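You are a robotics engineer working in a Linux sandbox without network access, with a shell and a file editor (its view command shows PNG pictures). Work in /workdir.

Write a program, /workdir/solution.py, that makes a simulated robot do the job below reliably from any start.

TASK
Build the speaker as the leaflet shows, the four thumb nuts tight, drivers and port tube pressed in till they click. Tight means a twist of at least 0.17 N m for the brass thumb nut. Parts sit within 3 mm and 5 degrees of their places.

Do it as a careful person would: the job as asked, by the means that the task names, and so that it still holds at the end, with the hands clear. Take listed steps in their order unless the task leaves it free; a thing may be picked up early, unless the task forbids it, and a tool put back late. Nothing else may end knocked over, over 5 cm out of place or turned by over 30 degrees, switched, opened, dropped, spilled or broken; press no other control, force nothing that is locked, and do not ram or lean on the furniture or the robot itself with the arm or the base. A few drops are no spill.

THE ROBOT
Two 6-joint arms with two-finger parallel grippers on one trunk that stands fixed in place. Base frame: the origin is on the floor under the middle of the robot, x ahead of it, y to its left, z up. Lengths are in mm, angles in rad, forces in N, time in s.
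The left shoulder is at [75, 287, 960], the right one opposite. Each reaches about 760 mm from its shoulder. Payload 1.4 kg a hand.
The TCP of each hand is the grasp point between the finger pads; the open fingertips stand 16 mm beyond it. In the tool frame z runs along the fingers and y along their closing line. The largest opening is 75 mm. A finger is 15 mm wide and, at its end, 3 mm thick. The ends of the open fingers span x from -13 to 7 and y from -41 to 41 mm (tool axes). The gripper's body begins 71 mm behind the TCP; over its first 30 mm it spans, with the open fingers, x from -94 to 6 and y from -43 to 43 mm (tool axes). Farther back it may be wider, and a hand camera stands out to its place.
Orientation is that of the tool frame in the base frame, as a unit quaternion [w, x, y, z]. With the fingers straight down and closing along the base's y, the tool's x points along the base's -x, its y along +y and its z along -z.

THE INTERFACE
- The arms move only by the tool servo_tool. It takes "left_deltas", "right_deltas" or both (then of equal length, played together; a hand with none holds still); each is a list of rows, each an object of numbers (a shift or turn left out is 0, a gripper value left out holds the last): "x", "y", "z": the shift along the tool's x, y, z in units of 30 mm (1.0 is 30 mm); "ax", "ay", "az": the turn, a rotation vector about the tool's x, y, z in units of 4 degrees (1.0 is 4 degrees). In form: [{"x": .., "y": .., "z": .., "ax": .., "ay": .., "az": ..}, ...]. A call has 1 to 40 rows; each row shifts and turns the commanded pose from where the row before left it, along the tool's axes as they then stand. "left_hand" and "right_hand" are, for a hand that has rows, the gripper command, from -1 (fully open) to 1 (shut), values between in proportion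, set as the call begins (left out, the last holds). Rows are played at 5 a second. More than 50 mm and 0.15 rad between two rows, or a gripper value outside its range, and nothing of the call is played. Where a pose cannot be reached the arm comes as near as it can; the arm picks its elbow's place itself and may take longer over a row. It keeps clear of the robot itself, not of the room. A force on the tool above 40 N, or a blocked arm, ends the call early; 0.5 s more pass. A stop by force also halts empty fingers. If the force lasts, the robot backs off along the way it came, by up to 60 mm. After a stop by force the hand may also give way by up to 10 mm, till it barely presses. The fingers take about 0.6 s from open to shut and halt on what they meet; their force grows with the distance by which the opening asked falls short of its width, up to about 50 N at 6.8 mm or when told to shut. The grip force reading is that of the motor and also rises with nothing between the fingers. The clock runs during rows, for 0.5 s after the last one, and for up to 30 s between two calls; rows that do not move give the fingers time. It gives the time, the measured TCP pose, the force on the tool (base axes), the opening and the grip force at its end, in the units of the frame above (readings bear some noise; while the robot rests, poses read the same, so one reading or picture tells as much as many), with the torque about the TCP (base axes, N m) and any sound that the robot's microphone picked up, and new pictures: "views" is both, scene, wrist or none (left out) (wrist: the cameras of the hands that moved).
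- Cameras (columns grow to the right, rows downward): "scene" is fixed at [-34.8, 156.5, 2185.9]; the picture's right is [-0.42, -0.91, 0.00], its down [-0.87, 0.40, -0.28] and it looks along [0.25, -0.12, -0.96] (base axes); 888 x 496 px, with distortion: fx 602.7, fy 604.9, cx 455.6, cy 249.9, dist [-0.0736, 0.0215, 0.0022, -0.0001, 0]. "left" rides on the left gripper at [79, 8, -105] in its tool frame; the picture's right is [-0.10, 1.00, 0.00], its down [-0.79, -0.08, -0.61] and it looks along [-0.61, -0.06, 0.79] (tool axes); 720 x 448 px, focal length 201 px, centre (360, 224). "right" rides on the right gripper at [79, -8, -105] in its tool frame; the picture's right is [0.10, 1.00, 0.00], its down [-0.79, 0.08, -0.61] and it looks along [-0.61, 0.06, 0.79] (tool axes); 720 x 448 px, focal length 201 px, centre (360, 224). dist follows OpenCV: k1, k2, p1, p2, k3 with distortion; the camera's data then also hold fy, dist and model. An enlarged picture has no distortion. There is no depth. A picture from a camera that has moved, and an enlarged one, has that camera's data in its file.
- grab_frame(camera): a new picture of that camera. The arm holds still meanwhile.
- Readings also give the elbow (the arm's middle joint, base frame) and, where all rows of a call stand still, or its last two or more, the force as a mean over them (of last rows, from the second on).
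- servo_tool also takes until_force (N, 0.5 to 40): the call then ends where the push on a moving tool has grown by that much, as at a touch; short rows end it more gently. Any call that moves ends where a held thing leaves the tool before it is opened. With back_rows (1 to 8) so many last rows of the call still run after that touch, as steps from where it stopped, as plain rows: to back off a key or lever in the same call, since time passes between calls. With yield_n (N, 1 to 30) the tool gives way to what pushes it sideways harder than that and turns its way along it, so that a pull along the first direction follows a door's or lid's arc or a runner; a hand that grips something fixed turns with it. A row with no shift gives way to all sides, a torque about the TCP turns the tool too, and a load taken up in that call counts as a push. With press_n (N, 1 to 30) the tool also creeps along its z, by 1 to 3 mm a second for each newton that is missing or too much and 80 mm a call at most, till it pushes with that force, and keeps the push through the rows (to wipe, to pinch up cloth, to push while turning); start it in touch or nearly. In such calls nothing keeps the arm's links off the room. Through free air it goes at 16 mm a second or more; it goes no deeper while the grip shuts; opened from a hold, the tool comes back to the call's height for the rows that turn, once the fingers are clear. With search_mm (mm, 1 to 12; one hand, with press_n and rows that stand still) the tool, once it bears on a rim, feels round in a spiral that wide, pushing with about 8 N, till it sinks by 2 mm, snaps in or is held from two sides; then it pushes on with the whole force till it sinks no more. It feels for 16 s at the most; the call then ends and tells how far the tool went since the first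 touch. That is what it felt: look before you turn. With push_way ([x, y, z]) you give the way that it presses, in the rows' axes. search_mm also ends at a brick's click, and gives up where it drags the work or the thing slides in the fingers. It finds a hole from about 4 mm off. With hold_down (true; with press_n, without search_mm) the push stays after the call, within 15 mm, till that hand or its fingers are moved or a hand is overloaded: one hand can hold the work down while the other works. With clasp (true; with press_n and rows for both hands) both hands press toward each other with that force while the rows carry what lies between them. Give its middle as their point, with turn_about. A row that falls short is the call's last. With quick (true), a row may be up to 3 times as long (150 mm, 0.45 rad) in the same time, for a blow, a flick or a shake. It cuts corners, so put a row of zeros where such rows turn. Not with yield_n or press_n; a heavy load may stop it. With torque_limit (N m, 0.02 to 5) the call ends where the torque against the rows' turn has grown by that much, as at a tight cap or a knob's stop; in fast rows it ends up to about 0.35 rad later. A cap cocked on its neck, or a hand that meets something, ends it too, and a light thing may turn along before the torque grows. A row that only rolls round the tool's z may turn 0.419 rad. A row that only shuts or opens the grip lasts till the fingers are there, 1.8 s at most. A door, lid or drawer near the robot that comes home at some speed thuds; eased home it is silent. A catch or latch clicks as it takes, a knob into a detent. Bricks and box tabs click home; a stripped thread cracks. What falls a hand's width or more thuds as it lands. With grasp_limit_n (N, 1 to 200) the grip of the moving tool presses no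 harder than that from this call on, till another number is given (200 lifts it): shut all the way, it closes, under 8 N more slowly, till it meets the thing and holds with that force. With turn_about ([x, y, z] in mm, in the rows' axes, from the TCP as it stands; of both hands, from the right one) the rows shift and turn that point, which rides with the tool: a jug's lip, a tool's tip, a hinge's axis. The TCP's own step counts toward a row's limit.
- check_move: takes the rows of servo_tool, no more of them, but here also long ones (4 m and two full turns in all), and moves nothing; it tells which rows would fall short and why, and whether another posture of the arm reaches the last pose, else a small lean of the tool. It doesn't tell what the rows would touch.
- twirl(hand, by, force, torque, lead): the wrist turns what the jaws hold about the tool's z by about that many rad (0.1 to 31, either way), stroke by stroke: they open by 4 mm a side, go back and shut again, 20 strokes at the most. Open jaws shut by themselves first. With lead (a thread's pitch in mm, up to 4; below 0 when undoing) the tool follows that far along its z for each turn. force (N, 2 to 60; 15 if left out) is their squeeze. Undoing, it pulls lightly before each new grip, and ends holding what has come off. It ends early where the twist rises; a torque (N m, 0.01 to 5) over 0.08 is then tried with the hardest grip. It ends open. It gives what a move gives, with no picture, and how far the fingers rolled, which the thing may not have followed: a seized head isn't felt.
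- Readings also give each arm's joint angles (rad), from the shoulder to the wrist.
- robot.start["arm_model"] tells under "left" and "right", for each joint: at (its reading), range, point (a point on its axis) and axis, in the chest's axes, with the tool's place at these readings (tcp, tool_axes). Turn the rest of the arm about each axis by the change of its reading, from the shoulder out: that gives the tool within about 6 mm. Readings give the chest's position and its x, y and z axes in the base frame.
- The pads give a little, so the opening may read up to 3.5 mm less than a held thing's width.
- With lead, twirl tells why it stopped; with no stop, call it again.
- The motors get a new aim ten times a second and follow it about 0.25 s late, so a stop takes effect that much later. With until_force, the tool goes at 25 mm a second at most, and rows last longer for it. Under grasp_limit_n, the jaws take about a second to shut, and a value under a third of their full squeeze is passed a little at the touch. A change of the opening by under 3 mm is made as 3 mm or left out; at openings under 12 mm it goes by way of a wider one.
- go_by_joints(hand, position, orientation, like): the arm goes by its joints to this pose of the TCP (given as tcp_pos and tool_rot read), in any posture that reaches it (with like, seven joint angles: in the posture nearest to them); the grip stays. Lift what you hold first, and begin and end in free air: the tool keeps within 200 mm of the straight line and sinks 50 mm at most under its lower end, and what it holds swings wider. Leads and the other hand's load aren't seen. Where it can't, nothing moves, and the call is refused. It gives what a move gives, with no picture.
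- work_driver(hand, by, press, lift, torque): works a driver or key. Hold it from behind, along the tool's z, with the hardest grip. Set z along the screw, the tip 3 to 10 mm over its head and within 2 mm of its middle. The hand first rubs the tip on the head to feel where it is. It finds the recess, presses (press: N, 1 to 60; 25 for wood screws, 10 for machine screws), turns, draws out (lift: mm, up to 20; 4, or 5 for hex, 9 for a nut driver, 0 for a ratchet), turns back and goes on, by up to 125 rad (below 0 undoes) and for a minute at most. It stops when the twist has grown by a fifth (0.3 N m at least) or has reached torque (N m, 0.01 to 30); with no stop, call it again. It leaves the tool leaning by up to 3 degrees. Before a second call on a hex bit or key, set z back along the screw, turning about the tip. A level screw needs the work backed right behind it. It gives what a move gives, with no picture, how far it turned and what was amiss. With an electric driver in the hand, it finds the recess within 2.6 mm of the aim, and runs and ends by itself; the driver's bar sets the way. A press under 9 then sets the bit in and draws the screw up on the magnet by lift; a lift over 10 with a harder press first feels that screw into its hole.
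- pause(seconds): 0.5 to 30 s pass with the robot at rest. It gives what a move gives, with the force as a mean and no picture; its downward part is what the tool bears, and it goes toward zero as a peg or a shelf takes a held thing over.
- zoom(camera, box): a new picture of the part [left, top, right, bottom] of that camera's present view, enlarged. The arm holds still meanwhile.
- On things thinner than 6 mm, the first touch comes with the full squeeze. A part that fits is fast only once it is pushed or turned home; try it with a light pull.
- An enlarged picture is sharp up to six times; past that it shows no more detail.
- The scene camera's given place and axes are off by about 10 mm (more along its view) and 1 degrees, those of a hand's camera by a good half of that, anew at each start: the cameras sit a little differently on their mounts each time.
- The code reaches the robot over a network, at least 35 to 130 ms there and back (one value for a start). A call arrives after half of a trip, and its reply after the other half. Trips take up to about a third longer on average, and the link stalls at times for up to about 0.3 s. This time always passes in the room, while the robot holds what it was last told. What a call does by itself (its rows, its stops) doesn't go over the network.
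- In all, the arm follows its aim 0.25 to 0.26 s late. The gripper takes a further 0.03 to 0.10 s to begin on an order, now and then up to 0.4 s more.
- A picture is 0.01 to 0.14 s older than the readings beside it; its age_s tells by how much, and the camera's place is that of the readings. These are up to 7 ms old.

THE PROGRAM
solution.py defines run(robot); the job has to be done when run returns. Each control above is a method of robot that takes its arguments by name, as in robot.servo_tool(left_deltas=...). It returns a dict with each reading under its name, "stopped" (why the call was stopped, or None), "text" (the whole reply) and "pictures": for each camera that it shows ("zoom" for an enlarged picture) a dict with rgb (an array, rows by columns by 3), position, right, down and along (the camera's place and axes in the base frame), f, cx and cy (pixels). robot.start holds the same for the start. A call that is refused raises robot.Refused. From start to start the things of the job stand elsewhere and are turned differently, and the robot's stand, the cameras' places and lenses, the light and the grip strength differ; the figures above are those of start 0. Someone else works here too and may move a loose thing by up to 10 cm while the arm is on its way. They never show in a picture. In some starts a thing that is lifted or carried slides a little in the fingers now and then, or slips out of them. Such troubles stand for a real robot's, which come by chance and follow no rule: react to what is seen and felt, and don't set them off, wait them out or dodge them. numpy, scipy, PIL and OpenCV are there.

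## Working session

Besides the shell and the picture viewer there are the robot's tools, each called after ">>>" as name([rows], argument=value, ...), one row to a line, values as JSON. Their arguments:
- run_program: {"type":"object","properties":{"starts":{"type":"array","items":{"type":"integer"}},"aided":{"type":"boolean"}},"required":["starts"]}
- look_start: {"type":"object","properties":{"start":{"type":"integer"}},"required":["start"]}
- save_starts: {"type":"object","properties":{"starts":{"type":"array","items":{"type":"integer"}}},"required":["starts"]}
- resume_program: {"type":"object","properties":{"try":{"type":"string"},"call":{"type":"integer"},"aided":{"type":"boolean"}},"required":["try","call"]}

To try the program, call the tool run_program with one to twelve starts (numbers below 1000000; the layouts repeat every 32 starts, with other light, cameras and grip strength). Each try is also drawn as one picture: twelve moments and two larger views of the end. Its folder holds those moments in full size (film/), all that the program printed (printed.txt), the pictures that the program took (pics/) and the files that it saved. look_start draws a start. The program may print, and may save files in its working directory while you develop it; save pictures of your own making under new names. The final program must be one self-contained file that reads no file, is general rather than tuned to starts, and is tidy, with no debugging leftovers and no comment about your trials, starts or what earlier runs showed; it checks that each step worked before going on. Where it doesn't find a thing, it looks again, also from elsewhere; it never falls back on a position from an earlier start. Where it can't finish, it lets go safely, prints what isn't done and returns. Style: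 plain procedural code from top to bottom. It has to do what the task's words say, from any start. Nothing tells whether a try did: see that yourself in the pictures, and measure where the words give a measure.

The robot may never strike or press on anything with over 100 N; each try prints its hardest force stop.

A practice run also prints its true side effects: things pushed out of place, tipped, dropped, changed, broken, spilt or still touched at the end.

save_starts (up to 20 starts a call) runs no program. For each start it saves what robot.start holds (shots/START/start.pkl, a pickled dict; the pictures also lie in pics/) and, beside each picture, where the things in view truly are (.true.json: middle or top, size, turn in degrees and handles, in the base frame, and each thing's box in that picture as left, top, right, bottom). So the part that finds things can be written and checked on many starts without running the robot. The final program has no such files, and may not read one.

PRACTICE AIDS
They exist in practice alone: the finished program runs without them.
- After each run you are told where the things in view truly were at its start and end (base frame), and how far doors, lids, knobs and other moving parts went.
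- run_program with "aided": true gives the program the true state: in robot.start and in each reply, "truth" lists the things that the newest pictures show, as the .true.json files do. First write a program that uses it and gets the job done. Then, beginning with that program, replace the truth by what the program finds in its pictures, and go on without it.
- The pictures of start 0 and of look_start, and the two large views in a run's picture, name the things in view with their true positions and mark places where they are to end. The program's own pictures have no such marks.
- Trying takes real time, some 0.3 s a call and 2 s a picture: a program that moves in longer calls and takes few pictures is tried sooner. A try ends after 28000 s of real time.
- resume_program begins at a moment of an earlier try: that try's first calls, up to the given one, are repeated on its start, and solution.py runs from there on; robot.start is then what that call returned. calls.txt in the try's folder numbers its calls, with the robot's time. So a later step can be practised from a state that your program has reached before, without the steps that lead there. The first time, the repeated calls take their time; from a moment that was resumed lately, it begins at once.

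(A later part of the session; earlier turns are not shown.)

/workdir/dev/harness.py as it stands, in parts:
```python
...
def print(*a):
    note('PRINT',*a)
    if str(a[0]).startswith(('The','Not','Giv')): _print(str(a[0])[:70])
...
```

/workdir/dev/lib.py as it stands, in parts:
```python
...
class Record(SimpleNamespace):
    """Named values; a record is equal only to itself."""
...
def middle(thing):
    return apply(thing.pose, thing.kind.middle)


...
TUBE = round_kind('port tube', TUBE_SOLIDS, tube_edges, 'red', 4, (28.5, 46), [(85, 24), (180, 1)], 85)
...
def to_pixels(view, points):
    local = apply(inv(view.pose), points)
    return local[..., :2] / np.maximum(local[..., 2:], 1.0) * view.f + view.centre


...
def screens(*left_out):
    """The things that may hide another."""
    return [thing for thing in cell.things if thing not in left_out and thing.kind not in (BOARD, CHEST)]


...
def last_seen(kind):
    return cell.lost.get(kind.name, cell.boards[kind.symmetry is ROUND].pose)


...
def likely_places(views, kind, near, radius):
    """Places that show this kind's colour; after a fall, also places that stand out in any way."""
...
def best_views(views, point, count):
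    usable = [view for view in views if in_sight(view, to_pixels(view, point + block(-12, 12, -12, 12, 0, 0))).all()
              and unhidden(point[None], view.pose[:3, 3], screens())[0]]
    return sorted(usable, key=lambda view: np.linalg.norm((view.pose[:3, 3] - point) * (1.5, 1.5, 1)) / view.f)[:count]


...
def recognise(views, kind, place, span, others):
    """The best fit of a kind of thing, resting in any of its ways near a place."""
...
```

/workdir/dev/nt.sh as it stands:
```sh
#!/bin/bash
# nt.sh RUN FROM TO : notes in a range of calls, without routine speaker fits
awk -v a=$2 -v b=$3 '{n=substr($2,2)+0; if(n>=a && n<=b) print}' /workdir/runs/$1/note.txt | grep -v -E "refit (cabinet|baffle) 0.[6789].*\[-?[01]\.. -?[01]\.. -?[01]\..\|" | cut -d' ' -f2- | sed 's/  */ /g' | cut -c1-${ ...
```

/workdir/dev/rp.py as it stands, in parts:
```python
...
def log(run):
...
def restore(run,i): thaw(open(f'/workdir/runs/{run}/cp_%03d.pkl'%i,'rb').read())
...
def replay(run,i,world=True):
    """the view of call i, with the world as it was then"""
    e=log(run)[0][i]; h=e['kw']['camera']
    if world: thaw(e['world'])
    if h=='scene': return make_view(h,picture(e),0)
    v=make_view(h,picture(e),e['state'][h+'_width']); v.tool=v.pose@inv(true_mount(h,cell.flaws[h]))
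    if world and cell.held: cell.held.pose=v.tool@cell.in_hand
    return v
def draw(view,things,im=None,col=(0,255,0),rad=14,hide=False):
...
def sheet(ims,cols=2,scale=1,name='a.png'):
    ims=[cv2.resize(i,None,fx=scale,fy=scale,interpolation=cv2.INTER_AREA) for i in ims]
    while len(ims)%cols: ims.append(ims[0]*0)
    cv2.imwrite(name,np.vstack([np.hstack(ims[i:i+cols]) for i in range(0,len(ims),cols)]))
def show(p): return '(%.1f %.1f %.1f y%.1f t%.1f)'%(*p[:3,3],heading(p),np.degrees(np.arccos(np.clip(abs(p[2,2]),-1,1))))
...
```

>>> run_program(starts=[117,118,119,120,121,122,123,124,125,126,127,141], aided=true)

```text
start 117: the program ran to its end; ended at 2146 s after 1055 calls; force stops 0; side effects: none; picture: runs/040_start117/film.png
truly, at the start (base frame, mm): speaker cabinet middle [370.0, -79.0, 794.0], turned -178.0 degrees; crossover middle [355.0, 94.0, 767.0], turned -108.0 degrees; window brace middle [356.0, 248.0, 782.0], turned -92.0 degrees; damping pad middle [275.0, 226.0, 768.0], turned -2.0 degrees; damping pad middle [278.0, 92.0, 768.0], turned 149.0 degrees; speaker baffle middle [471.0, 158.0, 768.0], turned -92.0 degrees; woofer middle [522.0, -359.0, 768.0], turned 44.0 degrees; woofer middle [325.0, -494.0, 768.0], turned 160.0 degrees; tweeter middle [512.0, -216.0, 753.0], turned -57.0 degrees; port tube middle [377.0, -400.0, 765.0], turned -14.0 degrees; brass thumb nut middle [300.0, -286.0, 755.0], turned 7.0 degrees; brass thumb nut middle [364.0, -220.0, 747.0], turned 44.0 degrees; brass thumb nut middle [518.0, -465.0, 755.0], turned -95.0 degrees; brass thumb nut middle [248.0, -297.0, 755.0], turned -41.0 degrees; cabinet parts board middle [383.0, 162.0, 753.0], turned -92.0 degrees; driver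 parts board middle [395.0, -412.0, 746.0], turned -90.0 degrees
truly, at the end (base frame, mm): speaker cabinet middle [393.0, -78.0, 794.0], turned -178.0 degrees; crossover middle [429.0, -77.0, 769.0], turned -178.0 degrees; window brace middle [386.0, -79.0, 789.0], turned -88.0 degrees; damping pad middle [333.0, -80.0, 775.0], turned -178.0 degrees; damping pad middle [477.0, -78.0, 775.0], turned -178.0 degrees; speaker baffle middle [384.0, -79.0, 831.0], turned -178.0 degrees; woofer middle [467.0, -76.0, 826.0], turned 74.0 degrees; woofer middle [353.0, -80.0, 826.0], turned 147.0 degrees; tweeter middle [410.0, -78.0, 833.0], turned 46.0 degrees; port tube middle [292.0, -81.0, 819.0], turned -117.0 degrees; brass thumb nut middle [507.0, -35.0, 844.0], turned 163.0 degrees; brass thumb nut middle [262.0, -122.0, 844.0], turned 36.0 degrees; brass thumb nut middle [510.0, -115.0, 844.0], turned -107.0 degrees; brass thumb nut middle [260.0, -42.0, 844.0], turned 127.0 degrees; driver parts board middle [395.0, -412.0, 746.0], turned -90.0 degrees; blue plug middle [502.0, 444.0, 747.0], turned -90.0 degrees
The speaker is built.
JUDGE ['damping pad [2.1 2.9 0.5] y0 t0']
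t 2146 real 1769 from 02:08

start 118: the program ran to its end; ended at 1631 s after 724 calls; force stops 0; side effects: none; picture: runs/040_start118/film.png
truly, at the start (base frame, mm): speaker cabinet middle [425.0, 101.0, 794.0], turned -5.0 degrees; crossover middle [381.0, 337.0, 767.0], turned -177.0 degrees; window brace middle [419.0, 487.0, 782.0], turned -97.0 degrees; damping pad middle [342.0, 514.0, 768.0], turned -31.0 degrees; damping pad middle [330.0, 403.0, 768.0], turned 84.0 degrees; speaker baffle middle [526.0, 389.0, 768.0], turned -97.0 degrees; woofer middle [560.0, -152.0, 768.0], turned 60.0 degrees; woofer middle [442.0, -275.0, 768.0], turned -89.0 degrees; tweeter middle [335.0, -17.0, 753.0], turned -10.0 degrees; port tube middle [550.0, -244.0, 765.0], turned 164.0 degrees; brass thumb nut middle [417.0, -121.0, 755.0], turned -156.0 degrees; brass thumb nut middle [454.0, -179.0, 755.0], turned -55.0 degrees; brass thumb nut middle [536.0, -334.0, 755.0], turned -174.0 degrees; brass thumb nut middle [304.0, -283.0, 755.0], turned 21.0 degrees; cabinet parts board middle [439.0, 399.0, 753.0], turned -97.0 degrees; driver parts board middle [441.0, -215.0, 746.0], turned -89.0 degrees
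truly, at the end (base frame, mm): speaker cabinet middle [435.0, 97.0, 794.0], turned -92.0 degrees; crossover middle [436.0, 134.0, 769.0], turned -92.0 degrees; window brace middle [435.0, 92.0, 789.0], turned 178.0 degrees; damping pad middle [434.0, 39.0, 775.0], turned -91.0 degrees; damping pad middle [437.0, 183.0, 775.0], turned -92.0 degrees; speaker baffle middle [435.0, 89.0, 831.0], turned -92.0 degrees; woofer middle [437.0, 171.0, 826.0], turned 70.0 degrees; woofer middle [434.0, 58.0, 826.0], turned -147.0 degrees; tweeter middle [435.0, 114.0, 833.0], turned -152.0 degrees; port tube middle [432.0, -3.0, 819.0], turned -124.0 degrees; brass thumb nut middle [470.0, -36.0, 844.0], turned 16.0 degrees; brass thumb nut middle [398.0, 214.0, 844.0], turned 146.0 degrees; brass thumb nut middle [478.0, 212.0, 844.0], turned -106.0 degrees; brass thumb nut middle [390.0, -33.0, 844.0], turned 174.0 degrees; cabinet parts board middle [439.0, 399.0, 753.0], turned -97.0 degrees
The speaker is built.
JUDGE []
t 1631 real 1255 from 02:09

start 119: the program ran to its end; ended at 1800 s after 770 calls; force stops 0; side effects: none; picture: runs/040_start119/film.png
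truly, at the start (base frame, mm): speaker cabinet middle [470.0, -86.0, 794.0], turned -93.0 degrees; crossover middle [404.0, 159.0, 768.0], turned -59.0 degrees; window brace middle [407.0, 310.0, 782.0], turned -89.0 degrees; damping pad middle [326.0, 266.0, 768.0], turned 84.0 degrees; damping pad middle [330.0, 164.0, 768.0], turned 1.0 degrees; speaker baffle middle [527.0, 227.0, 768.0], turned -89.0 degrees; woofer middle [337.0, -202.0, 760.0], turned 39.0 degrees; woofer middle [445.0, -522.0, 768.0], turned -9.0 degrees; tweeter middle [435.0, -296.0, 761.0], turned -130.0 degrees; port tube middle [569.0, -520.0, 765.0], turned -78.0 degrees; brass thumb nut middle [628.0, -332.0, 747.0], turned 40.0 degrees; brass thumb nut middle [507.0, -313.0, 755.0], turned -31.0 degrees; brass thumb nut middle [273.0, -427.0, 750.0], turned 22.0 degrees; brass thumb nut middle [417.0, -398.0, 755.0], turned -172.0 degrees; cabinet parts board middle [439.0, 226.0, 753.0], turned -89.0 degrees; driver parts board middle [443.0, -412.0, 746.0], turned -90.0 degrees
truly, at the end (base frame, mm): speaker cabinet middle [392.0, -70.0, 794.0], turned -73.0 degrees; crossover middle [381.0, -36.0, 769.0], turned -73.0 degrees; window brace middle [393.0, -77.0, 789.0], turned 17.0 degrees; damping pad middle [411.0, -126.0, 775.0], turned -73.0 degrees; damping pad middle [367.0, 10.0, 775.0], turned -73.0 degrees; speaker baffle middle [395.0, -79.0, 831.0], turned -73.0 degrees; woofer middle [371.0, 1.0, 826.0], turned -167.0 degrees; woofer middle [404.0, -108.0, 826.0], turned 82.0 degrees; tweeter middle [387.0, -54.0, 833.0], turned 9.0 degrees; port tube middle [422.0, -167.0, 819.0], turned -28.0 degrees; brass thumb nut middle [393.0, -208.0, 844.0], turned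 60.0 degrees; brass thumb nut middle [469.0, -185.0, 844.0], turned -90.0 degrees; brass thumb nut middle [396.0, 52.0, 844.0], turned -88.0 degrees; brass thumb nut middle [320.0, 29.0, 844.0], turned -62.0 degrees; driver parts board middle [443.0, -412.0, 746.0], turned -90.0 degrees; cabinet parts board middle [439.0, 226.0, 753.0], turned -89.0 degrees
The speaker is built.
JUDGE ['damping pad [ 2.2 -0.5  0.5] y0 t0']
t 1800 real 1359 from 02:08

start 120: the program ran to its end; ended at 1761 s after 788 calls; force stops 0; side effects: none; picture: runs/040_start120/film.png
truly, at the start (base frame, mm): speaker cabinet middle [538.0, -33.0, 794.0], turned -174.0 degrees; crossover middle [526.0, 158.0, 766.0], turned -2.0 degrees; window brace middle [515.0, 317.0, 782.0], turned -90.0 degrees; damping pad middle [444.0, 337.0, 768.0], turned -127.0 degrees; damping pad middle [445.0, 204.0, 768.0], turned -39.0 degrees; speaker baffle middle [633.0, 232.0, 768.0], turned -90.0 degrees; woofer middle [581.0, -198.0, 760.0], turned 107.0 degrees; woofer middle [653.0, -492.0, 768.0], turned 127.0 degrees; tweeter middle [451.0, -245.0, 753.0], turned 88.0 degrees; port tube middle [560.0, -425.0, 765.0], turned -11.0 degrees; brass thumb nut middle [511.0, -256.0, 747.0], turned -176.0 degrees; brass thumb nut middle [534.0, -357.0, 755.0], turned 62.0 degrees; brass thumb nut middle [486.0, -538.0, 755.0], turned -168.0 degrees; brass thumb nut middle [610.0, -409.0, 755.0], turned -123.0 degrees; cabinet parts board middle [545.0, 232.0, 753.0], turned -90.0 degrees; driver parts board middle [552.0, -434.0, 746.0], turned -91.0 degrees
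truly, at the end (base frame, mm): speaker cabinet middle [414.0, -59.0, 794.0], turned -90.0 degrees; crossover middle [414.0, -22.0, 769.0], turned -90.0 degrees; window brace middle [415.0, -65.0, 789.0], turned 0.0 degrees; damping pad middle [414.0, -118.0, 775.0], turned -91.0 degrees; damping pad middle [414.0, 27.0, 775.0], turned -90.0 degrees; speaker baffle middle [415.0, -67.0, 831.0], turned -90.0 degrees; woofer middle [415.0, 16.0, 826.0], turned 131.0 degrees; woofer middle [414.0, -98.0, 826.0], turned -97.0 degrees; tweeter middle [415.0, -41.0, 833.0], turned -141.0 degrees; port tube middle [414.0, -159.0, 819.0], turned -46.0 degrees; brass thumb nut middle [453.0, -191.0, 844.0], turned 140.0 degrees; brass thumb nut middle [375.0, 58.0, 844.0], turned -126.0 degrees; brass thumb nut middle [455.0, 57.0, 844.0], turned 51.0 degrees; brass thumb nut middle [373.0, -190.0, 844.0], turned -155.0 degrees
The speaker is built.
JUDGE []
t 1761 real 1381 from 02:08

start 121: the program ran to its end; ended at 1569 s after 710 calls; force stops 0; side effects: none; picture: runs/040_start121/film.png
truly, at the start (base frame, mm): speaker cabinet middle [492.0, -14.0, 794.0], turned -96.0 degrees; crossover middle [515.0, 216.0, 766.0], turned 121.0 degrees; window brace middle [515.0, 383.0, 782.0], turned -91.0 degrees; damping pad middle [426.0, 396.0, 768.0], turned 104.0 degrees; damping pad middle [448.0, 244.0, 768.0], turned 0.0 degrees; speaker baffle middle [632.0, 296.0, 768.0], turned -91.0 degrees; woofer middle [635.0, -282.0, 768.0], turned -90.0 degrees; woofer middle [572.0, -420.0, 768.0], turned -177.0 degrees; tweeter middle [483.0, -307.0, 761.0], turned 176.0 degrees; port tube middle [509.0, -415.0, 765.0], turned 10.0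 degrees; brass thumb nut middle [719.0, -288.0, 747.0], turned 18.0 degrees; brass thumb nut middle [709.0, -174.0, 747.0], turned 24.0 degrees; brass thumb nut middle [404.0, -324.0, 755.0], turned -1.0 degrees; brass thumb nut middle [414.0, -398.0, 755.0], turned -64.0 degrees; driver parts board middle [545.0, -362.0, 746.0], turned -90.0 degrees; cabinet parts board middle [544.0, 297.0, 753.0], turned -91.0 degrees
truly, at the end (base frame, mm): speaker cabinet middle [403.0, 14.0, 794.0], turned -90.0 degrees; window brace middle [402.0, 7.0, 789.0], turned -180.0 degrees; damping pad middle [405.0, -45.0, 775.0], turned 90.0 degrees; damping pad middle [403.0, 99.0, 775.0], turned -90.0 degrees; speaker baffle middle [403.0, 6.0, 831.0], turned -90.0 degrees; woofer middle [402.0, 89.0, 826.0], turned -48.0 degrees; woofer middle [403.0, -25.0, 826.0], turned -121.0 degrees; tweeter middle [403.0, 32.0, 833.0], turned -110.0 degrees; port tube middle [403.0, -86.0, 819.0], turned -120.0 degrees; brass thumb nut middle [442.0, 130.0, 844.0], turned 68.0 degrees; brass thumb nut middle [364.0, -118.0, 844.0], turned -142.0 degrees; brass thumb nut middle [444.0, -118.0, 844.0], turned 43.0 degrees; brass thumb nut middle [362.0, 130.0, 844.0], turned -27.0 degrees
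The speaker is built.
JUDGE ['damping pad [1.  2.  0.5] y0 t0']
t 1568 real 1239 from 02:09

start 122: the program ran to its end; ended at 1386 s after 619 calls; force stops 0; side effects: none; picture: runs/040_start122/film.png
truly, at the start (base frame, mm): speaker cabinet middle [454.0, -67.0, 794.0], turned 163.0 degrees; crossover middle [423.0, 126.0, 764.0], turned 111.0 degrees; window brace middle [414.0, 312.0, 782.0], turned -89.0 degrees; damping pad middle [334.0, 286.0, 768.0], turned 1.0 degrees; damping pad middle [328.0, 138.0, 768.0], turned -151.0 degrees; speaker baffle middle [533.0, 228.0, 768.0], turned -89.0 degrees; woofer middle [577.0, -339.0, 768.0], turned -49.0 degrees; woofer middle [329.0, -436.0, 768.0], turned -12.0 degrees; tweeter middle [554.0, -226.0, 753.0], turned 144.0 degrees; port tube middle [307.0, -518.0, 767.0], turned 149.0 degrees; brass thumb nut middle [392.0, -250.0, 747.0], turned -61.0 degrees; brass thumb nut middle [310.0, -372.0, 755.0], turned 67.0 degrees; brass thumb nut middle [275.0, -291.0, 750.0], turned -24.0 degrees; brass thumb nut middle [428.0, -437.0, 755.0], turned -22.0 degrees; cabinet parts board middle [445.0, 227.0, 753.0], turned -89.0 degrees; driver parts board middle [445.0, -412.0, 746.0], turned -90.0 degrees
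truly, at the end (base frame, mm): speaker cabinet middle [327.0, -58.0, 794.0], turned -94.0 degrees; crossover middle [329.0, -22.0, 769.0], turned -94.0 degrees; window brace middle [327.0, -64.0, 789.0], turned 176.0 degrees; damping pad middle [323.0, -115.0, 775.0], turned 86.0 degrees; damping pad middle [334.0, 29.0, 775.0], turned 86.0 degrees; speaker baffle middle [327.0, -67.0, 831.0], turned -94.0 degrees; woofer middle [332.0, 16.0, 826.0], turned 7.0 degrees; woofer middle [325.0, -98.0, 826.0], turned 67.0 degrees; tweeter middle [328.0, -41.0, 833.0], turned -174.0 degrees; port tube middle [320.0, -159.0, 819.0], turned -174.0 degrees; brass thumb nut middle [358.0, -193.0, 844.0], turned 99.0 degrees; brass thumb nut middle [278.0, -187.0, 844.0], turned 48.0 degrees; brass thumb nut middle [294.0, 60.0, 844.0], turned 80.0 degrees; brass thumb nut middle [374.0, 55.0, 844.0], turned -18.0 degrees; driver parts board middle [445.0, -412.0, 746.0], turned -90.0 degrees; cabinet parts board middle [445.0, 227.0, 753.0], turned -89.0 degrees
The speaker is built.
JUDGE []
t 1386 real 1159 from 02:08

start 123: the program ran to its end; ended at 1363 s after 630 calls; force stops 0; side effects: none; picture: runs/040_start123/film.png
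truly, at the start (base frame, mm): speaker cabinet middle [419.0, -47.0, 794.0], turned -169.0 degrees; crossover middle [409.0, 115.0, 765.0], turned -144.0 degrees; window brace middle [426.0, 321.0, 782.0], turned -91.0 degrees; damping pad middle [327.0, 314.0, 768.0], turned -167.0 degrees; damping pad middle [342.0, 178.0, 768.0], turned -1.0 degrees; speaker baffle middle [541.0, 233.0, 768.0], turned -91.0 degrees; woofer middle [562.0, -304.0, 768.0], turned 118.0 degrees; woofer middle [308.0, -463.0, 768.0], turned -43.0 degrees; tweeter middle [382.0, -298.0, 761.0], turned 9.0 degrees; port tube middle [564.0, -513.0, 765.0], turned -106.0 degrees; brass thumb nut middle [468.0, -300.0, 755.0], turned 9.0 degrees; brass thumb nut middle [373.0, -373.0, 755.0], turned -169.0 degrees; brass thumb nut middle [615.0, -441.0, 747.0], turned 90.0 degrees; brass thumb nut middle [368.0, -538.0, 755.0], turned -145.0 degrees; cabinet parts board middle [453.0, 235.0, 753.0], turned -91.0 degrees; driver parts board middle [441.0, -411.0, 746.0], turned -88.0 degrees
truly, at the end (base frame, mm): speaker cabinet middle [338.0, -46.0, 794.0], turned -93.0 degrees; crossover middle [340.0, -9.0, 769.0], turned -92.0 degrees; window brace middle [339.0, -52.0, 789.0], turned 177.0 degrees; damping pad middle [336.0, -105.0, 775.0], turned -93.0 degrees; damping pad middle [343.0, 41.0, 775.0], turned 87.0 degrees; speaker baffle middle [338.0, -54.0, 831.0], turned -93.0 degrees; woofer middle [342.0, 29.0, 826.0], turned 152.0 degrees; woofer middle [337.0, -85.0, 826.0], turned -41.0 degrees; tweeter middle [340.0, -28.0, 833.0], turned 26.0 degrees; port tube middle [334.0, -146.0, 819.0], turned 175.0 degrees; brass thumb nut middle [372.0, -180.0, 844.0],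 turned -80.0 degrees; brass thumb nut middle [384.0, 68.0, 844.0], turned 92.0 degrees; driver parts board middle [441.0, -411.0, 746.0], turned -88.0 degrees; cabinet parts board middle [454.0, 235.0, 753.0], turned -91.0 degrees
The speaker is built.
JUDGE []
t 1363 real 1121 from 02:08

start 124: the program ran to its end; ended at 1605 s after 734 calls; force stops 0; side effects: none; picture: runs/040_start124/film.png
truly, at the start (base frame, mm): speaker cabinet middle [432.0, 127.0, 794.0], turned -2.0 degrees; crossover middle [390.0, 287.0, 762.0], turned 129.0 degrees; window brace middle [414.0, 462.0, 782.0], turned -93.0 degrees; damping pad middle [335.0, 374.0, 768.0], turned -109.0 degrees; damping pad middle [318.0, 305.0, 768.0], turned -177.0 degrees; speaker baffle middle [527.0, 371.0, 768.0], turned -93.0 degrees; woofer middle [558.0, -182.0, 768.0], turned 165.0 degrees; woofer middle [342.0, -373.0, 768.0], turned 174.0 degrees; tweeter middle [480.0, -176.0, 761.0], turned 49.0 degrees; port tube middle [512.0, -281.0, 765.0], turned -106.0 degrees; brass thumb nut middle [310.0, -186.0, 755.0], turned -61.0 degrees; brass thumb nut middle [340.0, -227.0, 755.0], turned -90.0 degrees; brass thumb nut middle [275.0, -275.0, 750.0], turned -146.0 degrees; brass thumb nut middle [425.0, -242.0, 755.0], turned -1.0 degrees; driver parts board middle [445.0, -262.0, 746.0], turned -90.0 degrees; cabinet parts board middle [439.0, 376.0, 753.0], turned -93.0 degrees
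truly, at the end (base frame, mm): speaker cabinet middle [340.0, 94.0, 794.0], turned -91.0 degrees; crossover middle [342.0, 131.0, 769.0], turned -92.0 degrees; window brace middle [341.0, 88.0, 789.0], turned 179.0 degrees; damping pad middle [340.0, 36.0, 775.0], turned -91.0 degrees; damping pad middle [343.0, 180.0, 775.0], turned 88.0 degrees; speaker baffle middle [341.0, 85.0, 831.0], turned -91.0 degrees; woofer middle [343.0, 168.0, 826.0], turned -164.0 degrees; woofer middle [340.0, 54.0, 826.0], turned -154.0 degrees; tweeter middle [341.0, 111.0, 833.0], turned -117.0 degrees; port tube middle [338.0, -7.0, 819.0], turned -112.0 degrees; brass thumb nut middle [377.0, -39.0, 844.0], turned -102.0 degrees; brass thumb nut middle [303.0, 211.0, 844.0], turned -21.0 degrees; brass thumb nut middle [383.0, 209.0, 844.0], turned 147.0 degrees; brass thumb nut middle [297.0, -37.0, 844.0], turned -88.0 degrees; cabinet parts board middle [440.0, 376.0, 753.0], turned -93.0 degrees; driver parts board middle [445.0, -262.0, 746.0], turned -90.0 degrees
The speaker is built.
JUDGE []
t 1604 real 1276 from 02:08

start 125: the program ran to its end; ended at 1577 s after 713 calls; force stops 0; side effects: none; picture: runs/040_start125/film.png
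truly, at the start (base frame, mm): speaker cabinet middle [470.0, 117.0, 794.0], turned 86.0 degrees; crossover middle [357.0, 308.0, 766.0], turned 92.0 degrees; window brace middle [357.0, 529.0, 782.0], turned -91.0 degrees; damping pad middle [271.0, 538.0, 768.0], turned 135.0 degrees; damping pad middle [273.0, 339.0, 768.0], turned 0.0 degrees; speaker baffle middle [473.0, 443.0, 768.0], turned -91.0 degrees; woofer middle [338.0, -18.0, 760.0], turned 136.0 degrees; woofer middle [414.0, -314.0, 768.0], turned -74.0 degrees; tweeter middle [359.0, -157.0, 761.0], turned 136.0 degrees; port tube middle [506.0, -180.0, 765.0], turned 151.0 degrees; brass thumb nut middle [480.0, -51.0, 751.0], turned 178.0 degrees; brass thumb nut middle [419.0, -128.0, 755.0], turned -122.0 degrees; brass thumb nut middle [252.0, -188.0, 755.0], turned 152.0 degrees; brass thumb nut middle [330.0, -319.0, 755.0], turned -78.0 degrees; driver parts board middle [395.0, -212.0, 746.0], turned -90.0 degrees; cabinet parts board middle [386.0, 444.0, 753.0], turned -91.0 degrees
truly, at the end (base frame, mm): speaker cabinet middle [378.0, 161.0, 794.0], turned -132.0 degrees; crossover middle [403.0, 188.0, 769.0], turned -132.0 degrees; window brace middle [375.0, 156.0, 789.0], turned 138.0 degrees; damping pad middle [338.0, 118.0, 775.0], turned 47.0 degrees; damping pad middle [436.0, 224.0, 775.0], turned -133.0 degrees; speaker baffle middle [373.0, 154.0, 831.0], turned -132.0 degrees; woofer middle [429.0, 216.0, 826.0], turned -176.0 degrees; woofer middle [352.0, 131.0, 826.0], turned -122.0 degrees; tweeter middle [390.0, 173.0, 833.0], turned -143.0 degrees; port tube middle [311.0, 86.0, 819.0], turned -25.0 degrees; brass thumb nut middle [426.0, 274.0, 844.0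], turned 135.0 degrees; brass thumb nut middle [319.0, 36.0, 844.0], turned -132.0 degrees; brass thumb nut middle [260.0, 90.0, 844.0], turned 23.0 degrees; brass thumb nut middle [486.0, 220.0, 844.0], turned -38.0 degrees; cabinet parts board middle [385.0, 444.0, 753.0], turned -91.0 degrees; driver parts board middle [395.0, -212.0, 746.0], turned -90.0 degrees
The speaker is built.
JUDGE []
t 1576 real 1267 from 02:08

start 126: the program ran to its end; ended at 1573 s after 729 calls; force stops 0; side effects: none; picture: runs/040_start126/film.png
truly, at the start (base frame, mm): speaker cabinet middle [439.0, 10.0, 794.0], turned -99.0 degrees; crossover middle [365.0, 297.0, 770.0], turned -90.0 degrees; window brace middle [365.0, 417.0, 782.0], turned -90.0 degrees; damping pad middle [293.0, 373.0, 768.0], turned 160.0 degrees; damping pad middle [298.0, 214.0, 768.0], turned 92.0 degrees; speaker baffle middle [483.0, 332.0, 768.0], turned -90.0 degrees; woofer middle [301.0, -131.0, 760.0], turned 159.0 degrees; woofer middle [419.0, -428.0, 768.0], turned 90.0 degrees; tweeter middle [291.0, -214.0, 761.0], turned -89.0 degrees; port tube middle [420.0, -310.0, 765.0], turned -129.0 degrees; brass thumb nut middle [509.0, -261.0, 755.0], turned 167.0 degrees; brass thumb nut middle [436.0, -198.0, 755.0], turned -177.0 degrees; brass thumb nut middle [490.0, -306.0, 755.0], turned 39.0 degrees; brass thumb nut middle [340.0, -337.0, 755.0], turned -138.0 degrees; driver parts board middle [395.0, -312.0, 746.0], turned -90.0 degrees; cabinet parts board middle [395.0, 332.0, 753.0], turned -90.0 degrees
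truly, at the end (base frame, mm): speaker cabinet middle [348.0, 28.0, 794.0], turned -74.0 degrees; crossover middle [338.0, 64.0, 769.0], turned -74.0 degrees; window brace middle [350.0, 23.0, 789.0], turned -164.0 degrees; damping pad middle [363.0, -26.0, 775.0], turned 106.0 degrees; damping pad middle [325.0, 112.0, 775.0], turned -74.0 degrees; speaker baffle middle [350.0, 20.0, 831.0], turned -74.0 degrees; woofer middle [327.0, 100.0, 826.0], turned 171.0 degrees; woofer middle [358.0, -10.0, 826.0], turned 89.0 degrees; tweeter middle [343.0, 45.0, 833.0], turned 56.0 degrees; port tube middle [375.0, -69.0, 819.0], turned -53.0 degrees; brass thumb nut middle [278.0, 129.0, 844.0], turned 172.0 degrees; brass thumb nut middle [423.0, -88.0, 844.0], turned -121.0 degrees; brass thumb nut middle [355.0, 151.0, 844.0], turned 113.0 degrees; brass thumb nut middle [346.0, -110.0, 844.0], turned -147.0 degrees; cabinet parts board middle [395.0, 332.0, 753.0], turned -90.0 degrees; driver parts board middle [395.0, -312.0, 746.0], turned -90.0 degrees
The speaker is built.
JUDGE []
t 1572 real 1232 from 02:08

start 127: the program ran to its end; ended at 1737 s after 725 calls; force stops 0; side effects: none; picture: runs/040_start127/film.png
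truly, at the start (base frame, mm): speaker cabinet middle [420.0, 68.0, 794.0], turned -42.0 degrees; crossover middle [411.0, 263.0, 764.0], turned 130.0 degrees; window brace middle [410.0, 456.0, 782.0], turned -89.0 degrees; damping pad middle [337.0, 388.0, 768.0], turned 97.0 degrees; damping pad middle [319.0, 307.0, 768.0], turned 100.0 degrees; speaker baffle middle [530.0, 374.0, 768.0], turned -89.0 degrees; woofer middle [515.0, -198.0, 768.0], turned -88.0 degrees; woofer middle [447.0, -376.0, 768.0], turned -51.0 degrees; tweeter middle [386.0, -173.0, 761.0], turned 167.0 degrees; port tube middle [527.0, -356.0, 765.0], turned 145.0 degrees; brass thumb nut middle [627.0, -227.0, 747.0], turned -114.0 degrees; brass thumb nut middle [576.0, -114.0, 747.0], turned -110.0 degrees; brass thumb nut middle [408.0, -277.0, 755.0], turned 57.0 degrees; brass thumb nut middle [525.0, -253.0, 755.0], turned 172.0 degrees; cabinet parts board middle [442.0, 372.0, 753.0], turned -89.0 degrees; driver parts board middle [428.0, -281.0, 746.0], turned -88.0 degrees
truly, at the end (base frame, mm): speaker cabinet middle [334.0, 78.0, 794.0], turned -90.0 degrees; crossover middle [334.0, 115.0, 769.0], turned -90.0 degrees; window brace middle [333.0, 72.0, 789.0], turned -180.0 degrees; damping pad middle [334.0, 22.0, 775.0], turned 90.0 degrees; damping pad middle [333.0, 164.0, 775.0], turned 91.0 degrees; speaker baffle middle [334.0, 70.0, 831.0], turned -90.0 degrees; woofer middle [334.0, 153.0, 826.0], turned 50.0 degrees; woofer middle [334.0, 39.0, 826.0], turned 81.0 degrees; tweeter middle [334.0, 96.0, 833.0], turned -82.0 degrees; port tube middle [335.0, -22.0, 819.0], turned -180.0 degrees; brass thumb nut middle [373.0, 195.0, 844.0], turned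 -98.0 degrees; brass thumb nut middle [374.0, -53.0, 844.0], turned -125.0 degrees; brass thumb nut middle [293.0, 194.0, 844.0], turned 173.0 degrees; brass thumb nut middle [294.0, -54.0, 844.0], turned 162.0 degrees; cabinet parts board middle [442.0, 372.0, 753.0], turned -89.0 degrees; driver parts board middle [428.0, -281.0, 746.0], turned -88.0 degrees
The speaker is built.
JUDGE []
t 1736 real 1280 from 02:09

start 141: the program ran to its end; ended at 1954 s after 845 calls; force stops 0; side effects: none; picture: runs/040_start141/film.png
truly, at the start (base frame, mm): speaker cabinet middle [510.0, 67.0, 794.0], turned -81.0 degrees; crossover middle [352.0, 218.0, 761.0], turned -14.0 degrees; window brace middle [415.0, 467.0, 782.0], turned -90.0 degrees; damping pad middle [320.0, 476.0, 768.0], turned 86.0 degrees; damping pad middle [346.0, 343.0, 768.0], turned -171.0 degrees; speaker baffle middle [533.0, 382.0, 768.0], turned -90.0 degrees; woofer middle [568.0, -214.0, 768.0], turned 163.0 degrees; woofer middle [386.0, -362.0, 768.0], turned 157.0 degrees; tweeter middle [369.0, -215.0, 761.0], turned -67.0 degrees; port tube middle [553.0, -306.0, 765.0], turned -119.0 degrees; brass thumb nut middle [504.0, -141.0, 755.0], turned 157.0 degrees; brass thumb nut middle [371.0, -52.0, 747.0], turned -111.0 degrees; brass thumb nut middle [379.0, -290.0, 755.0], turned -129.0 degrees; brass thumb nut middle [305.0, -383.0, 755.0], turned -174.0 degrees; driver parts board middle [430.0, -262.0, 746.0], turned -91.0 degrees; cabinet parts board middle [445.0, 382.0, 753.0], turned -90.0 degrees
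truly, at the end (base frame, mm): speaker cabinet middle [402.0, 100.0, 794.0], turned -136.0 degrees; crossover middle [428.0, 126.0, 769.0], turned -136.0 degrees; window brace middle [398.0, 96.0, 789.0], turned 135.0 degrees; damping pad middle [360.0, 60.0, 775.0], turned 44.0 degrees; damping pad middle [462.0, 160.0, 775.0], turned -136.0 degrees; speaker baffle middle [396.0, 95.0, 831.0], turned -136.0 degrees; woofer middle [456.0, 153.0, 826.0], turned -99.0 degrees; woofer middle [374.0, 73.0, 826.0], turned 42.0 degrees; tweeter middle [415.0, 113.0, 833.0], turned -81.0 degrees; port tube middle [330.0, 31.0, 819.0], turned -92.0 degrees; brass thumb nut middle [513.0, 152.0, 844.0], turned 75.0 degrees; brass thumb nut middle [335.0, -21.0, 844.0], turned 48.0 degrees; brass thumb nut middle [457.0, 210.0, 844.0], turned 117.0 degrees; brass thumb nut middle [279.0, 37.0, 844.0], turned 178.0 degrees; cabinet parts board middle [445.0, 382.0, 753.0], turned -90.0 degrees; driver parts board middle [430.0, -262.0, 746.0], turned -91.0 degrees
The speaker is built.
JUDGE []
t 1953 real 1454 from 02:09
```

```bash
cd /workdir; python3 dev/sumry.py 040 | cut -c1-420; cd dev; python3 pad2.py 040 > /tmp/pad2_040.txt; grep " C " /tmp/pad2_040.txt; grep "start117 0" /tmp/pad2_040.txt
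```

```text
040_start117: CAr CRr. PAr. PAl <#107 damping pad has slid in hand> L PAl.. BRl.24 BAl.5 NUr.13 NUr.30 <#560 thumb nut does not go in> L NUr.14 NUr.... NUr... T T T T WOr...P WOr <#915 r6 (right hand): held thing left tool; com> (#915 lost WO) LC+ WOr>+ WOr.P TWr.P TUr> TUr..P <#1054 The speaker is built.> 2146s
040_start118: CAl CRl. PAl. PAl. BRl. BAl. NUr.. NUr> NUl.... NUr.. NUr> NUl.14 T T T T WOr> WOl.P WOr <#561 r12 (right hand): held thing left tool; co> (#561 lost WO) LC+ WOr.12P TWl.P TUr> TUr.P <#723 The speaker is built.> 1631s
040_start119:CRRRR CArC--R+ CRl... PAl... PAl> PAr. BRl.8 BAl. NUr.7 NUr.. NUr~ NUr~ NUr> NUr> NUr.. NUr.. T T T T WOr~ WOr.P WOr.P TWr.P TUr> TUr.P <#769 The speaker is built.> 1800s
040_start120: CAr CRl.. PAl. PAl. BRl. BAl.. NUr.. NUr.. NUr.8 NUr <#273 r9 (right hand): held thing left tool; com> (#273 lost NU) LC+ NUr> (#289 lost TU)~C-R+ NUr>+ NUr>+ NUr>+ NUr.. T T T T WOr....P WOr> WOr <#617 r6 (right hand): held thing left tool; com> (#617 lost WO) LC+ WOr.P TWr.P TUr>+ TUr.13P <#787 The speaker is built.> 1761s
040_start121: CAr CRl. PAl.5 PAl. BRl. BAl. NUr.. NUr.7 NUr> NUr.. NUr> <#289 something is in way at thumb nut> L NUr> NUl~ NUl~ NUl.23 T T T T WOr.P WOr.P TWr.P TUr> TUr.P <#709 The speaker is built.> 1569s
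040_start122:CR+ CAr CRl> CRl. PAl... PAl. BRl. BAl.. NUr.... NUr> NUr.. NUr.. NUr.. T T T T WOr.P WOr.P TWr.P TUr> TUr> TUr.P <#618 The speaker is built.> 1386s
040_start123: CAr CRl> CRl. PAl. PAl. BRl. BAl.. NUr... NUr... NUr.. NUr.9 T T T T WOr.P WOr (#503 lost WO)~C+ WOr.P TWr.P TUr> TUr> TUr.P <#629 The speaker is built.> 1363s
040_start124: CAl CRl> CRl. PAl. PAl. BRl.6 BAl. NUr... NUr> NUl... NUr.14 NUr> <#354 something is in way at thumb nut> L NUr> NUl... T T T T WOr.P WOr.8P TWr..P TUr> TUr> TUr.P <#733 The speaker is built.> 1604s
040_start125: <#30 cabinet was not found; looking again>RR CAl CRl. PAl. PAl. BRl.5 BAl. NUl> NUr... NUl.. NUr... NUr> NUl.7 T T T T WOl..P WOr <#555 r6 (right hand): held thing left tool; com> (#555 lost WO) LC+ WOr <#576 r6 (right hand): held thing left tool; com> (#576 lost WO) LC+ WOr.P TWl.P TUr> TUr> TUl.P <#712 The speaker is built.> 1577s
040_start126: CAr CRl. PAl. <#92 damping pad is off its place> L PAl. PAl. BRl. BAl. NUr.. NUr.8 NUr.... NUr> NUl.12 T T T T WOr.7P WOr.P TWr <#604 tweeter was missed> (#604 lost TW) LC+ TWr <#624 r6 (right hand): held thing left tool; com> (#624 lost TW) LC+ TWl.P TUr> TUr> TUr.P <#728 The speaker is built.> 1572s
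040_start127: CAl CRl> CRl. PAl. <#108 damping pad is off its place> L PAl.. PAl. BRl. BAl. NUr (#202 lost NU)~C+ NUr..+ NUr>+ NUl..+ NUr <#308 r4 (right hand): held thing left tool; com> (#308 lost NU) LC+ NUr...+ NUr>+ NUl.. T T T T WOr..P WOr.P TWr.P TUr> <#659 r6 (right hand): held thing left tool; com> (#659 lost TU) LC+ TUr>+ TUr.P <#724 The speaker is built.> 1737s
040_start141: CAl CRl> CRl. PAl. PAl <#120 damping pad has slid in hand> L PAl. BRl.12 BAl.. NUr.. NUr> NUl <#313 r5 (left hand): held thing left tool; comm> (#313 lost NU) LC-++ NUr>+ NUl..+ NUr.5 NUl>+ NUr>+ NUl.. T T T T WOr> WOl.P WOr.P TWr> TWl.P TUr> TUr> TUr.P <#844 The speaker is built.> 1954s
040_start117 0 95 C [1.5 1.2] [1.7 1.9] 0.64 73 [ -6. 122. 174.] f988
040_start117 1 149 C [1.3 0.1] [1.5 0.3] 0.65 90 [ -11. -107.  188.] f1112
040_start118 0 93 C [ 0.5 -1.1] [ 0.4 -1.1] 0.59 104 [-74.   6. 202.] f1205
040_start118 1 113 C [0.5 1. ] [0.5 1.5] 0.70 106 [ -9. -97. 192.] f1093
040_start119 0 197 C [ 1.7 -0.4] [ 1.6 -0.2] 0.72 103 [-86.   6. 184.] f1204
040_start119 1 236 C [0.8 1.4] [0.9 1.2] 0.69 106 [  6. -98. 199.] f1098
040_start120 0 98 C [ 0.2 -0.1] [-0.2 -0.4] 0.63 75 [  -9. -109.  161.] f883
040_start120 1 120 C [1.3 0.3] [1.4 0.2] 0.64 75 [  -7. -111.  159.] f787
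040_start121 0 108 C [1.7 1. ] [1.5 0.5] 0.65 95 [-94.  11. 209.] f1205
040_start121 1 129 C [1.4 1.2] [1.5 1.5] 0.68 106 [  -8. -102.  218.] f1203
040_start122 0 136 C [-1.5  1.2] [-1.5  1.4] 0.72 109 [-79.  15. 201.] f1204
040_start122 1 156 C [-0.9  0.5] [-1.3  0.1] 0.62 78 [ -15. -122.  181.] f1083
040_start123 0 108 C [-1.2  0.7] [-1.  1.] 0.63 72 [ -11. -126.  169.] f991
040_start123 1 130 C [0.6 0.2] [0.7 0.3] 0.64 74 [  -9. -128.  180.] f1114
040_start124 0 111 C [-0.2 -0.5] [-0.5  0.2] 0.69 122 [-72.   4. 198.] f1204
040_start124 1 133 C [-0.3  1.4] [-0.5  1. ] 0.69 122 [ -9. -74. 190.] f990
040_start125 0 119 C [0.2 0.6] [0.1 0.1] 0.66 90 [ -12. -103.  171.] f840
040_start125 1 141 C [ 0.9 -0.6] [ 0.6 -0.6] 0.66 101 [-11. -94. 198.] f1055
040_start126 0 115 C [-0.6  0.8] [-0.5  0.3] 0.62 82 [ -10. -112.  175.] f928
040_start126 1 136 C [-1.5  0.1] [-1.4 -0.1] 0.69 108 [-10. -94. 206.] f1143
040_start127 0 134 C [ 0.5 -0.2] [ 0.4 -0.3] 0.66 74 [  -8. -129.  168.] f1003
040_start127 1 156 C [-1.4 -0.1] [-1.5 -0.5] 0.65 85 [ -12. -120.  198.] f1185
040_start141 0 109 C [ 0.6 -0.4] [ 1.  -0.9] 0.62 81 [  -6. -121.  192.] f1065
040_start141 1 152 C [ 0.7 -0.5] [ 0.7 -0.7] 0.63 82 [  -7. -112.  174.] f810
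040_start117 0 95 C [1.5 1.2] [1.7 1.9] 0.64 73 [ -6. 122. 174.] f988
040_start117 0 106   [1.2 1.9] [1.7 1.9] 0.77 98 [ 136. -110.  207.] f334
040_start117 0 130   [1.1 2. ] [1.7 1.9] 0.78 99 [ 137. -109.  205.] f333
040_start117 0 148   [1.1 2. ] [1.7 1.9] 0.81 101 [ 133. -107.  188.] f298
040_start117 0 159   [0.4 2. ] [1.7 1.9] 0.70 95 [  82. -115.  206.] f308
040_start117 0 160   [1.3 1.9] [1.7 1.9] 0.79 81 [  81. -115.  206.] f511
040_start117 0 162   [1.2 1.9] [1.7 1.9] 0.78 98 [  85. -109.  188.] f278
040_start117 0 182   [1.1 1.9] [1.7 1.9] 0.75 92 [  83. -110.  192.] f503
040_start117 0 184   [1.1 1.9] [1.7 1.9] 0.77 98 [  84. -110.  187.] f281
040_start117 0 206   [1.1 1.9] [1.7 1.9] 0.74 90 [  82. -111.  194.] f505
040_start117 0 208   [1.2 2. ] [1.7 1.9] 0.79 99 [  84. -111.  187.] f280
040_start117 0 230   [1.2 1.9] [1.7 1.9] 0.77 94 [  83. -113.  194.] f508
040_start117 0 232   [1.2 1.9] [1.7 1.9] 0.79 100 [  85. -112.  187.] f284
040_start117 0 253   [1.2 1.9] [1.7 1.9] 0.77 90 [  83. -109.  191.] f509
040_start117 0 255   [1.1 2. ] [1.7 1.9] 0.80 99 [  85. -110.  186.] f278
040_start117 0 279   [1.2 1.9] [1.7 1.9] 0.75 82 [  83. -109.  193.] f509
040_start117 0 281   [1.2 1.9] [1.7 1.9] 0.78 99 [  83. -109.  189.] f280
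040_start117 0 306   [1.1 1.9] [1.7 1.9] 0.74 94 [  83. -112.  192.] f287
040_start117 0 307   [2.3 1.9] [1.7 1.9] 0.66 54 [  83. -112.  191.] f624
```

```bash
cd /workdir; dev/nt.sh 040_start119 0 125 190 | grep -v "refit\| off \|PECK" | head -60; dev/nt.sh 040_start125 0 62 150 | grep -v "refit\| off \|PECK" | head -8
```

```text
#0 LOOK ROUND left 0
#15 LOOK ROUND right 0
#32 parts board (428.3 215.9 746.0 y-0.3 t0.0) 
#32 parts board (417.0 -422.6 746.0 y-1.7 t0.0) 
#32 cabinet (451.2 -96.1 794.5 y-94.3 t0.0) placed
#32 baffle (514.9 215.1 768.0 y-90.3 t0.0) 
#32 leaflet (717.1 -87.5 870.4 y-9.8 t1.5) 
#32 window brace (399.2 300.3 782.7 y90.0 t0.9) 
#32 crossover (391.8 150.4 767.6 y-60.2 t6.0) 
#32 damping pad (317.1 258.0 769.0 y84.0 t2.4) 
#32 damping pad (318.0 156.3 769.1 y-0.4 t0.9) 
#32 thumb nut (482.5 -324.9 755.4 y0.1 t3.1) 
#32 thumb nut (603.5 -346.0 746.8 y-9.8 t7.3) 
#32 thumb nut (245.1 -432.8 749.0 y5.3 t11.0) 
#32 thumb nut (391.7 -406.9 755.5 y0.7 t3.6) 
#32 woofer (314.2 -208.3 759.5 y5.0 t9.1) 
#32 woofer (414.9 -531.1 769.9 y10.4 t0.1) 
#32 tweeter (411.9 -305.4 760.4 y-4.4 t0.3) 
#32 CHECKPOINT cabinet real 172 cpu 27
#34 CHANGED port tube [] TRUE ['569 -520 765 y-78 t84'] cab ['470 -86 794 y-93 t0'] (451.2 -96.1 794.5 y0.0 t0.0)
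#34 LOOK ROUND right 30
#46 LOOK ROUND left 30
#59 LOOK ROUND right -25
#72 LOOK ROUND left -25
#87 TAKE cabinet (450.6 -104.1 825.0 y-94.3 t0.0) right span 19 (405.7 -95.0 813.0 y-94.3 t7.0) merit 0.99 final (382.6 -87.6 825.0 y-75.0 t0.0)
#94 taken F [-0.1 0.1 -9.3] T [0.07 0.24 0.01] w 18.9 g 56.1 
#94 SET DOWN (382.6 -87.6 825.0 y-75.0 t0.0)
#97 let go F [-2.3 -1.1 2.7] T [ 0.12 -0.35 0.11] w 18.9 g 56.2 
#101 CHECKPOINT cabinet real 300 cpu 50
#103 CHANGED port tube ['(386.0 -236.1 767.0 y0.0 t0.0)', '(474.0 -208.1 767.0 y0.0 t0.0)', '(342.0 -180.1 767.0 y0.0 t0.0)', '(310.0 43.9 767.0 y0.0 t0.0)'] TRUE ['569 -520 765 y-78 t84'] c
#103 INSPECT port tube (386.0 -236.1 767.0 y0.0 t0.0)
#109 inspected False (386.0 -236.1 767.0 y0.0 t0.0) up 1.00 TRUE ['569 -520 765 y-78 t84']
#109 INSPECT port tube (474.0 -208.1 767.0 y0.0 t0.0)
#115 inspected False (474.0 -208.1 767.0 y0.0 t0.0) up 1.00 TRUE ['569 -520 765 y-78 t84']
#115 LOOK ROUND right 30
#0 LOOK ROUND left 0
#15 LOOK ROUND right 0
#30 PRINT the cabinet was not found; looking again
#30 LOOK ROUND left 30
#43 LOOK ROUND right 30
#58 parts board (405.4 431.6 746.0 y-3.0 t0.0) 
#58 parts board (390.2 -224.1 746.0 y-2.1 t0.0) 
#58 cabinet (476.9 100.9 794.5 y83.5 t0.0) placed
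```

```bash
cd /workdir; dev/nt.sh 040_start119 115 150 170 | grep -v "refit\| off \|PECK" | head -6; cd dev; cat > t1.py <<'EOF'
from rp import *
run='040_start119'
L,E=log(run); restore(run,32)
idx=[e['i'] for e in E if e['i']<88 and e['kw']['camera']=='right' and e['kw']['box'][2]==720 and e['kw']['box'][0]==0]
V=[replay(run,i,False) for i in idx]; print(idx)
for vs in (V[:6],V[6:12],V[12:]):
  near=last_seen(TUBE)[:3,3]
  pl=likely_places(vs,TUBE,near,340); print([p[:2,3].round().tolist() for p in pl])
  for p in pl:
    if np.linalg.norm(p[:2,3]-(540,-530))<50:
        close=best_views(vs,p[:3,3],3); f=recognise(close,TUBE,p,min(.4*TUBE.size+4,24),screens()); print(len(close),show(f.pose),f.share,f.count,f.shown)
        t=Record(kind=TUBE,pose=f.pose)
        if vs[0] is V[0]:
            ims=[]
            for v in close:
                im=draw(v,[t],rad=6); c=to_pixels(v,middle(t)).astype(int); im=cv2.copyMakeBorder(im,60,60,60,60,0)
                ims.append(cv2.resize(im[c[1]:c[1]+120,c[0]:c[0]+120],None,fx=4,fy=4,interpolation=cv2.INTER_CUBIC))
            sheet(ims,3)
EOF
python3 t1.py
```

```text
#115 inspected False (474.0 -208.1 767.0 y0.0 t0.0) up 1.00 TRUE ['569 -520 765 y-78 t84']
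#115 LOOK ROUND right 30
#127 INSPECT port tube (536.6 -531.3 764.8 y0.0 t0.0)
#133 inspected True (541.5 -531.3 764.6 y95.7 t84.2) up 0.10 TRUE ['569 -520 765 y-78 t84']
#135 CHECKPOINT fill crossover real 358 cpu 56
#137 TAKE crossover (392.0 151.6 755.7 y-60.2 t6.0) left span 24 (390.6 151.4 784.5 y109.1 t9.2) merit 0.65 final (366.9 -44.1 757.5 y-74.8 t0.0)
[20, 22, 24, 26, 28, 30, 36, 38, 40, 42, 44, 46, 62, 64, 66, 68, 70, 72]
[[510.0, -508.0], [402.0, -280.0], [346.0, -248.0], [450.0, -540.0], [242.0, -336.0], [550.0, -356.0], [366.0, -536.0], [354.0, -188.0], [238.0, -416.0], [234.0, -448.0], [554.0, -416.0], [514.0, -256.0]]
3 (539.6 -519.9 766.6 y-21.9 t87.6) 0.42748204238348775 191.5119549878025 436
[[510.0, -504.0], [350.0, -244.0], [402.0, -280.0], [354.0, -188.0], [366.0, -524.0], [238.0, -360.0], [238.0, -452.0], [446.0, -548.0], [550.0, -420.0], [558.0, -356.0], [238.0, -416.0], [318.0, -524.0]]
3 (539.5 -519.4 766.1 y-68.9 t84.8) 0.4300970687319007 189.6728073107682 429
[[514.0, -508.0], [330.0, -252.0], [402.0, -280.0], [242.0, -340.0], [366.0, -532.0], [354.0, -188.0], [554.0, -388.0], [238.0, -416.0], [238.0, -452.0], [314.0, -532.0], [362.0, -120.0], [494.0, -260.0]]
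3 (535.0 -505.4 768.1 y149.6 t83.8) 0.9510430484945678 427.01832877406093 437
```

```bash
cd /workdir/dev; cat sv.py
```

```text
from rp import *
import json,sys,time,resource
def survey_views(run):
    d=f'/workdir/runs/{run}/pics'
    def pic(f):
        p=json.load(open(f[:-3]+'json')); p['rgb']=cv2.imread(f)[:,:,::-1].copy(); return p
    files=sorted(glob.glob(d+'/*_zoom.png'),key=lambda f:int(f.split('/')[-1].split('_')[0]))[:14]
    r0=log('031_start34')[0][0]
    cell.readings=r0['state']; cell.mounts={h:inv(read_tool(h))@camera_of(r0['pics'][h]) for h in HANDS}
    try:
        L,E=log(run); ws=[e['state'][e['kw']['camera']+'_width'] for e in E[:14]]; cell.readings=L[0]['state']; cell.mounts={h:inv(read_tool(h))@camera_of(L[0]['pics'][h]) for h in HANDS}
    except FileNotFoundError: ws=([74.9]+[0]*6)*2
    cell.flaws={h:FLAWS_USUAL.copy() for h in HANDS}; cell.things=[]; cell.lost={}; lib.overview=lambda:None; cell.fingertips={}; cell.held=None; new_thing(CHEST,np.eye(4)); V=[]
    for k,(f,w) in enumerate(zip(files,ws)):
        h=HANDS[k//7]; v=make_view(h,pic(f),w)
        if k%7==0:
            cell.fingertips[h],_=find_fingertips(v); cell.flaws[h][15:18]=FINGERTIPS-apply(cell.mounts[h],cell.fingertips[h])
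        else: V.append(v)
    return V
if __name__=='__main__':
    for run in sys.argv[1:]:
        t=time.time(); V=survey_views(run); find_everything(V)
        truth=log(run)[0][0]['r'].get('truth') or []; out=''
        if truth:
            mine=[t for t in cell.things if t.kind in STEPS or t.kind is CABINET]
            pairs=[(t,min((x for x in truth if x['name'].endswith(t.kind.name)),key=lambda x:np.linalg.norm(np.array(x['centre'])-middle(t)),default=None)) for t in mine]
            pairs=[p for p in pairs if p[1]]
            A=np.array([np.r_[middle(t)[:2],1] for t,_ in pairs]); B=np.array([x['centre'] for _,x in pairs])-np.array([middle(t) for t,_ in pairs])
            E=B-A@np.linalg.lstsq(A,B,rcond=None)[0]
            for (t,x),e in zip(pairs,E):
                tilt=180-tilt_of(t.pose); turn=(heading(t.pose)-x['yaw']+180)%360-180
                if np.linalg.norm(e)>6 or abs(tilt-x['tilt'])>12 or t.kind.symmetry is UNIQUE and abs(turn)>10: out+=' %s %s t%d/%d turn %d;'%(t.kind.name,np.round(e),tilt,x['tilt'],turn)
        print(run,'missing',[k.name for k in missing()],out,flush=True)
```

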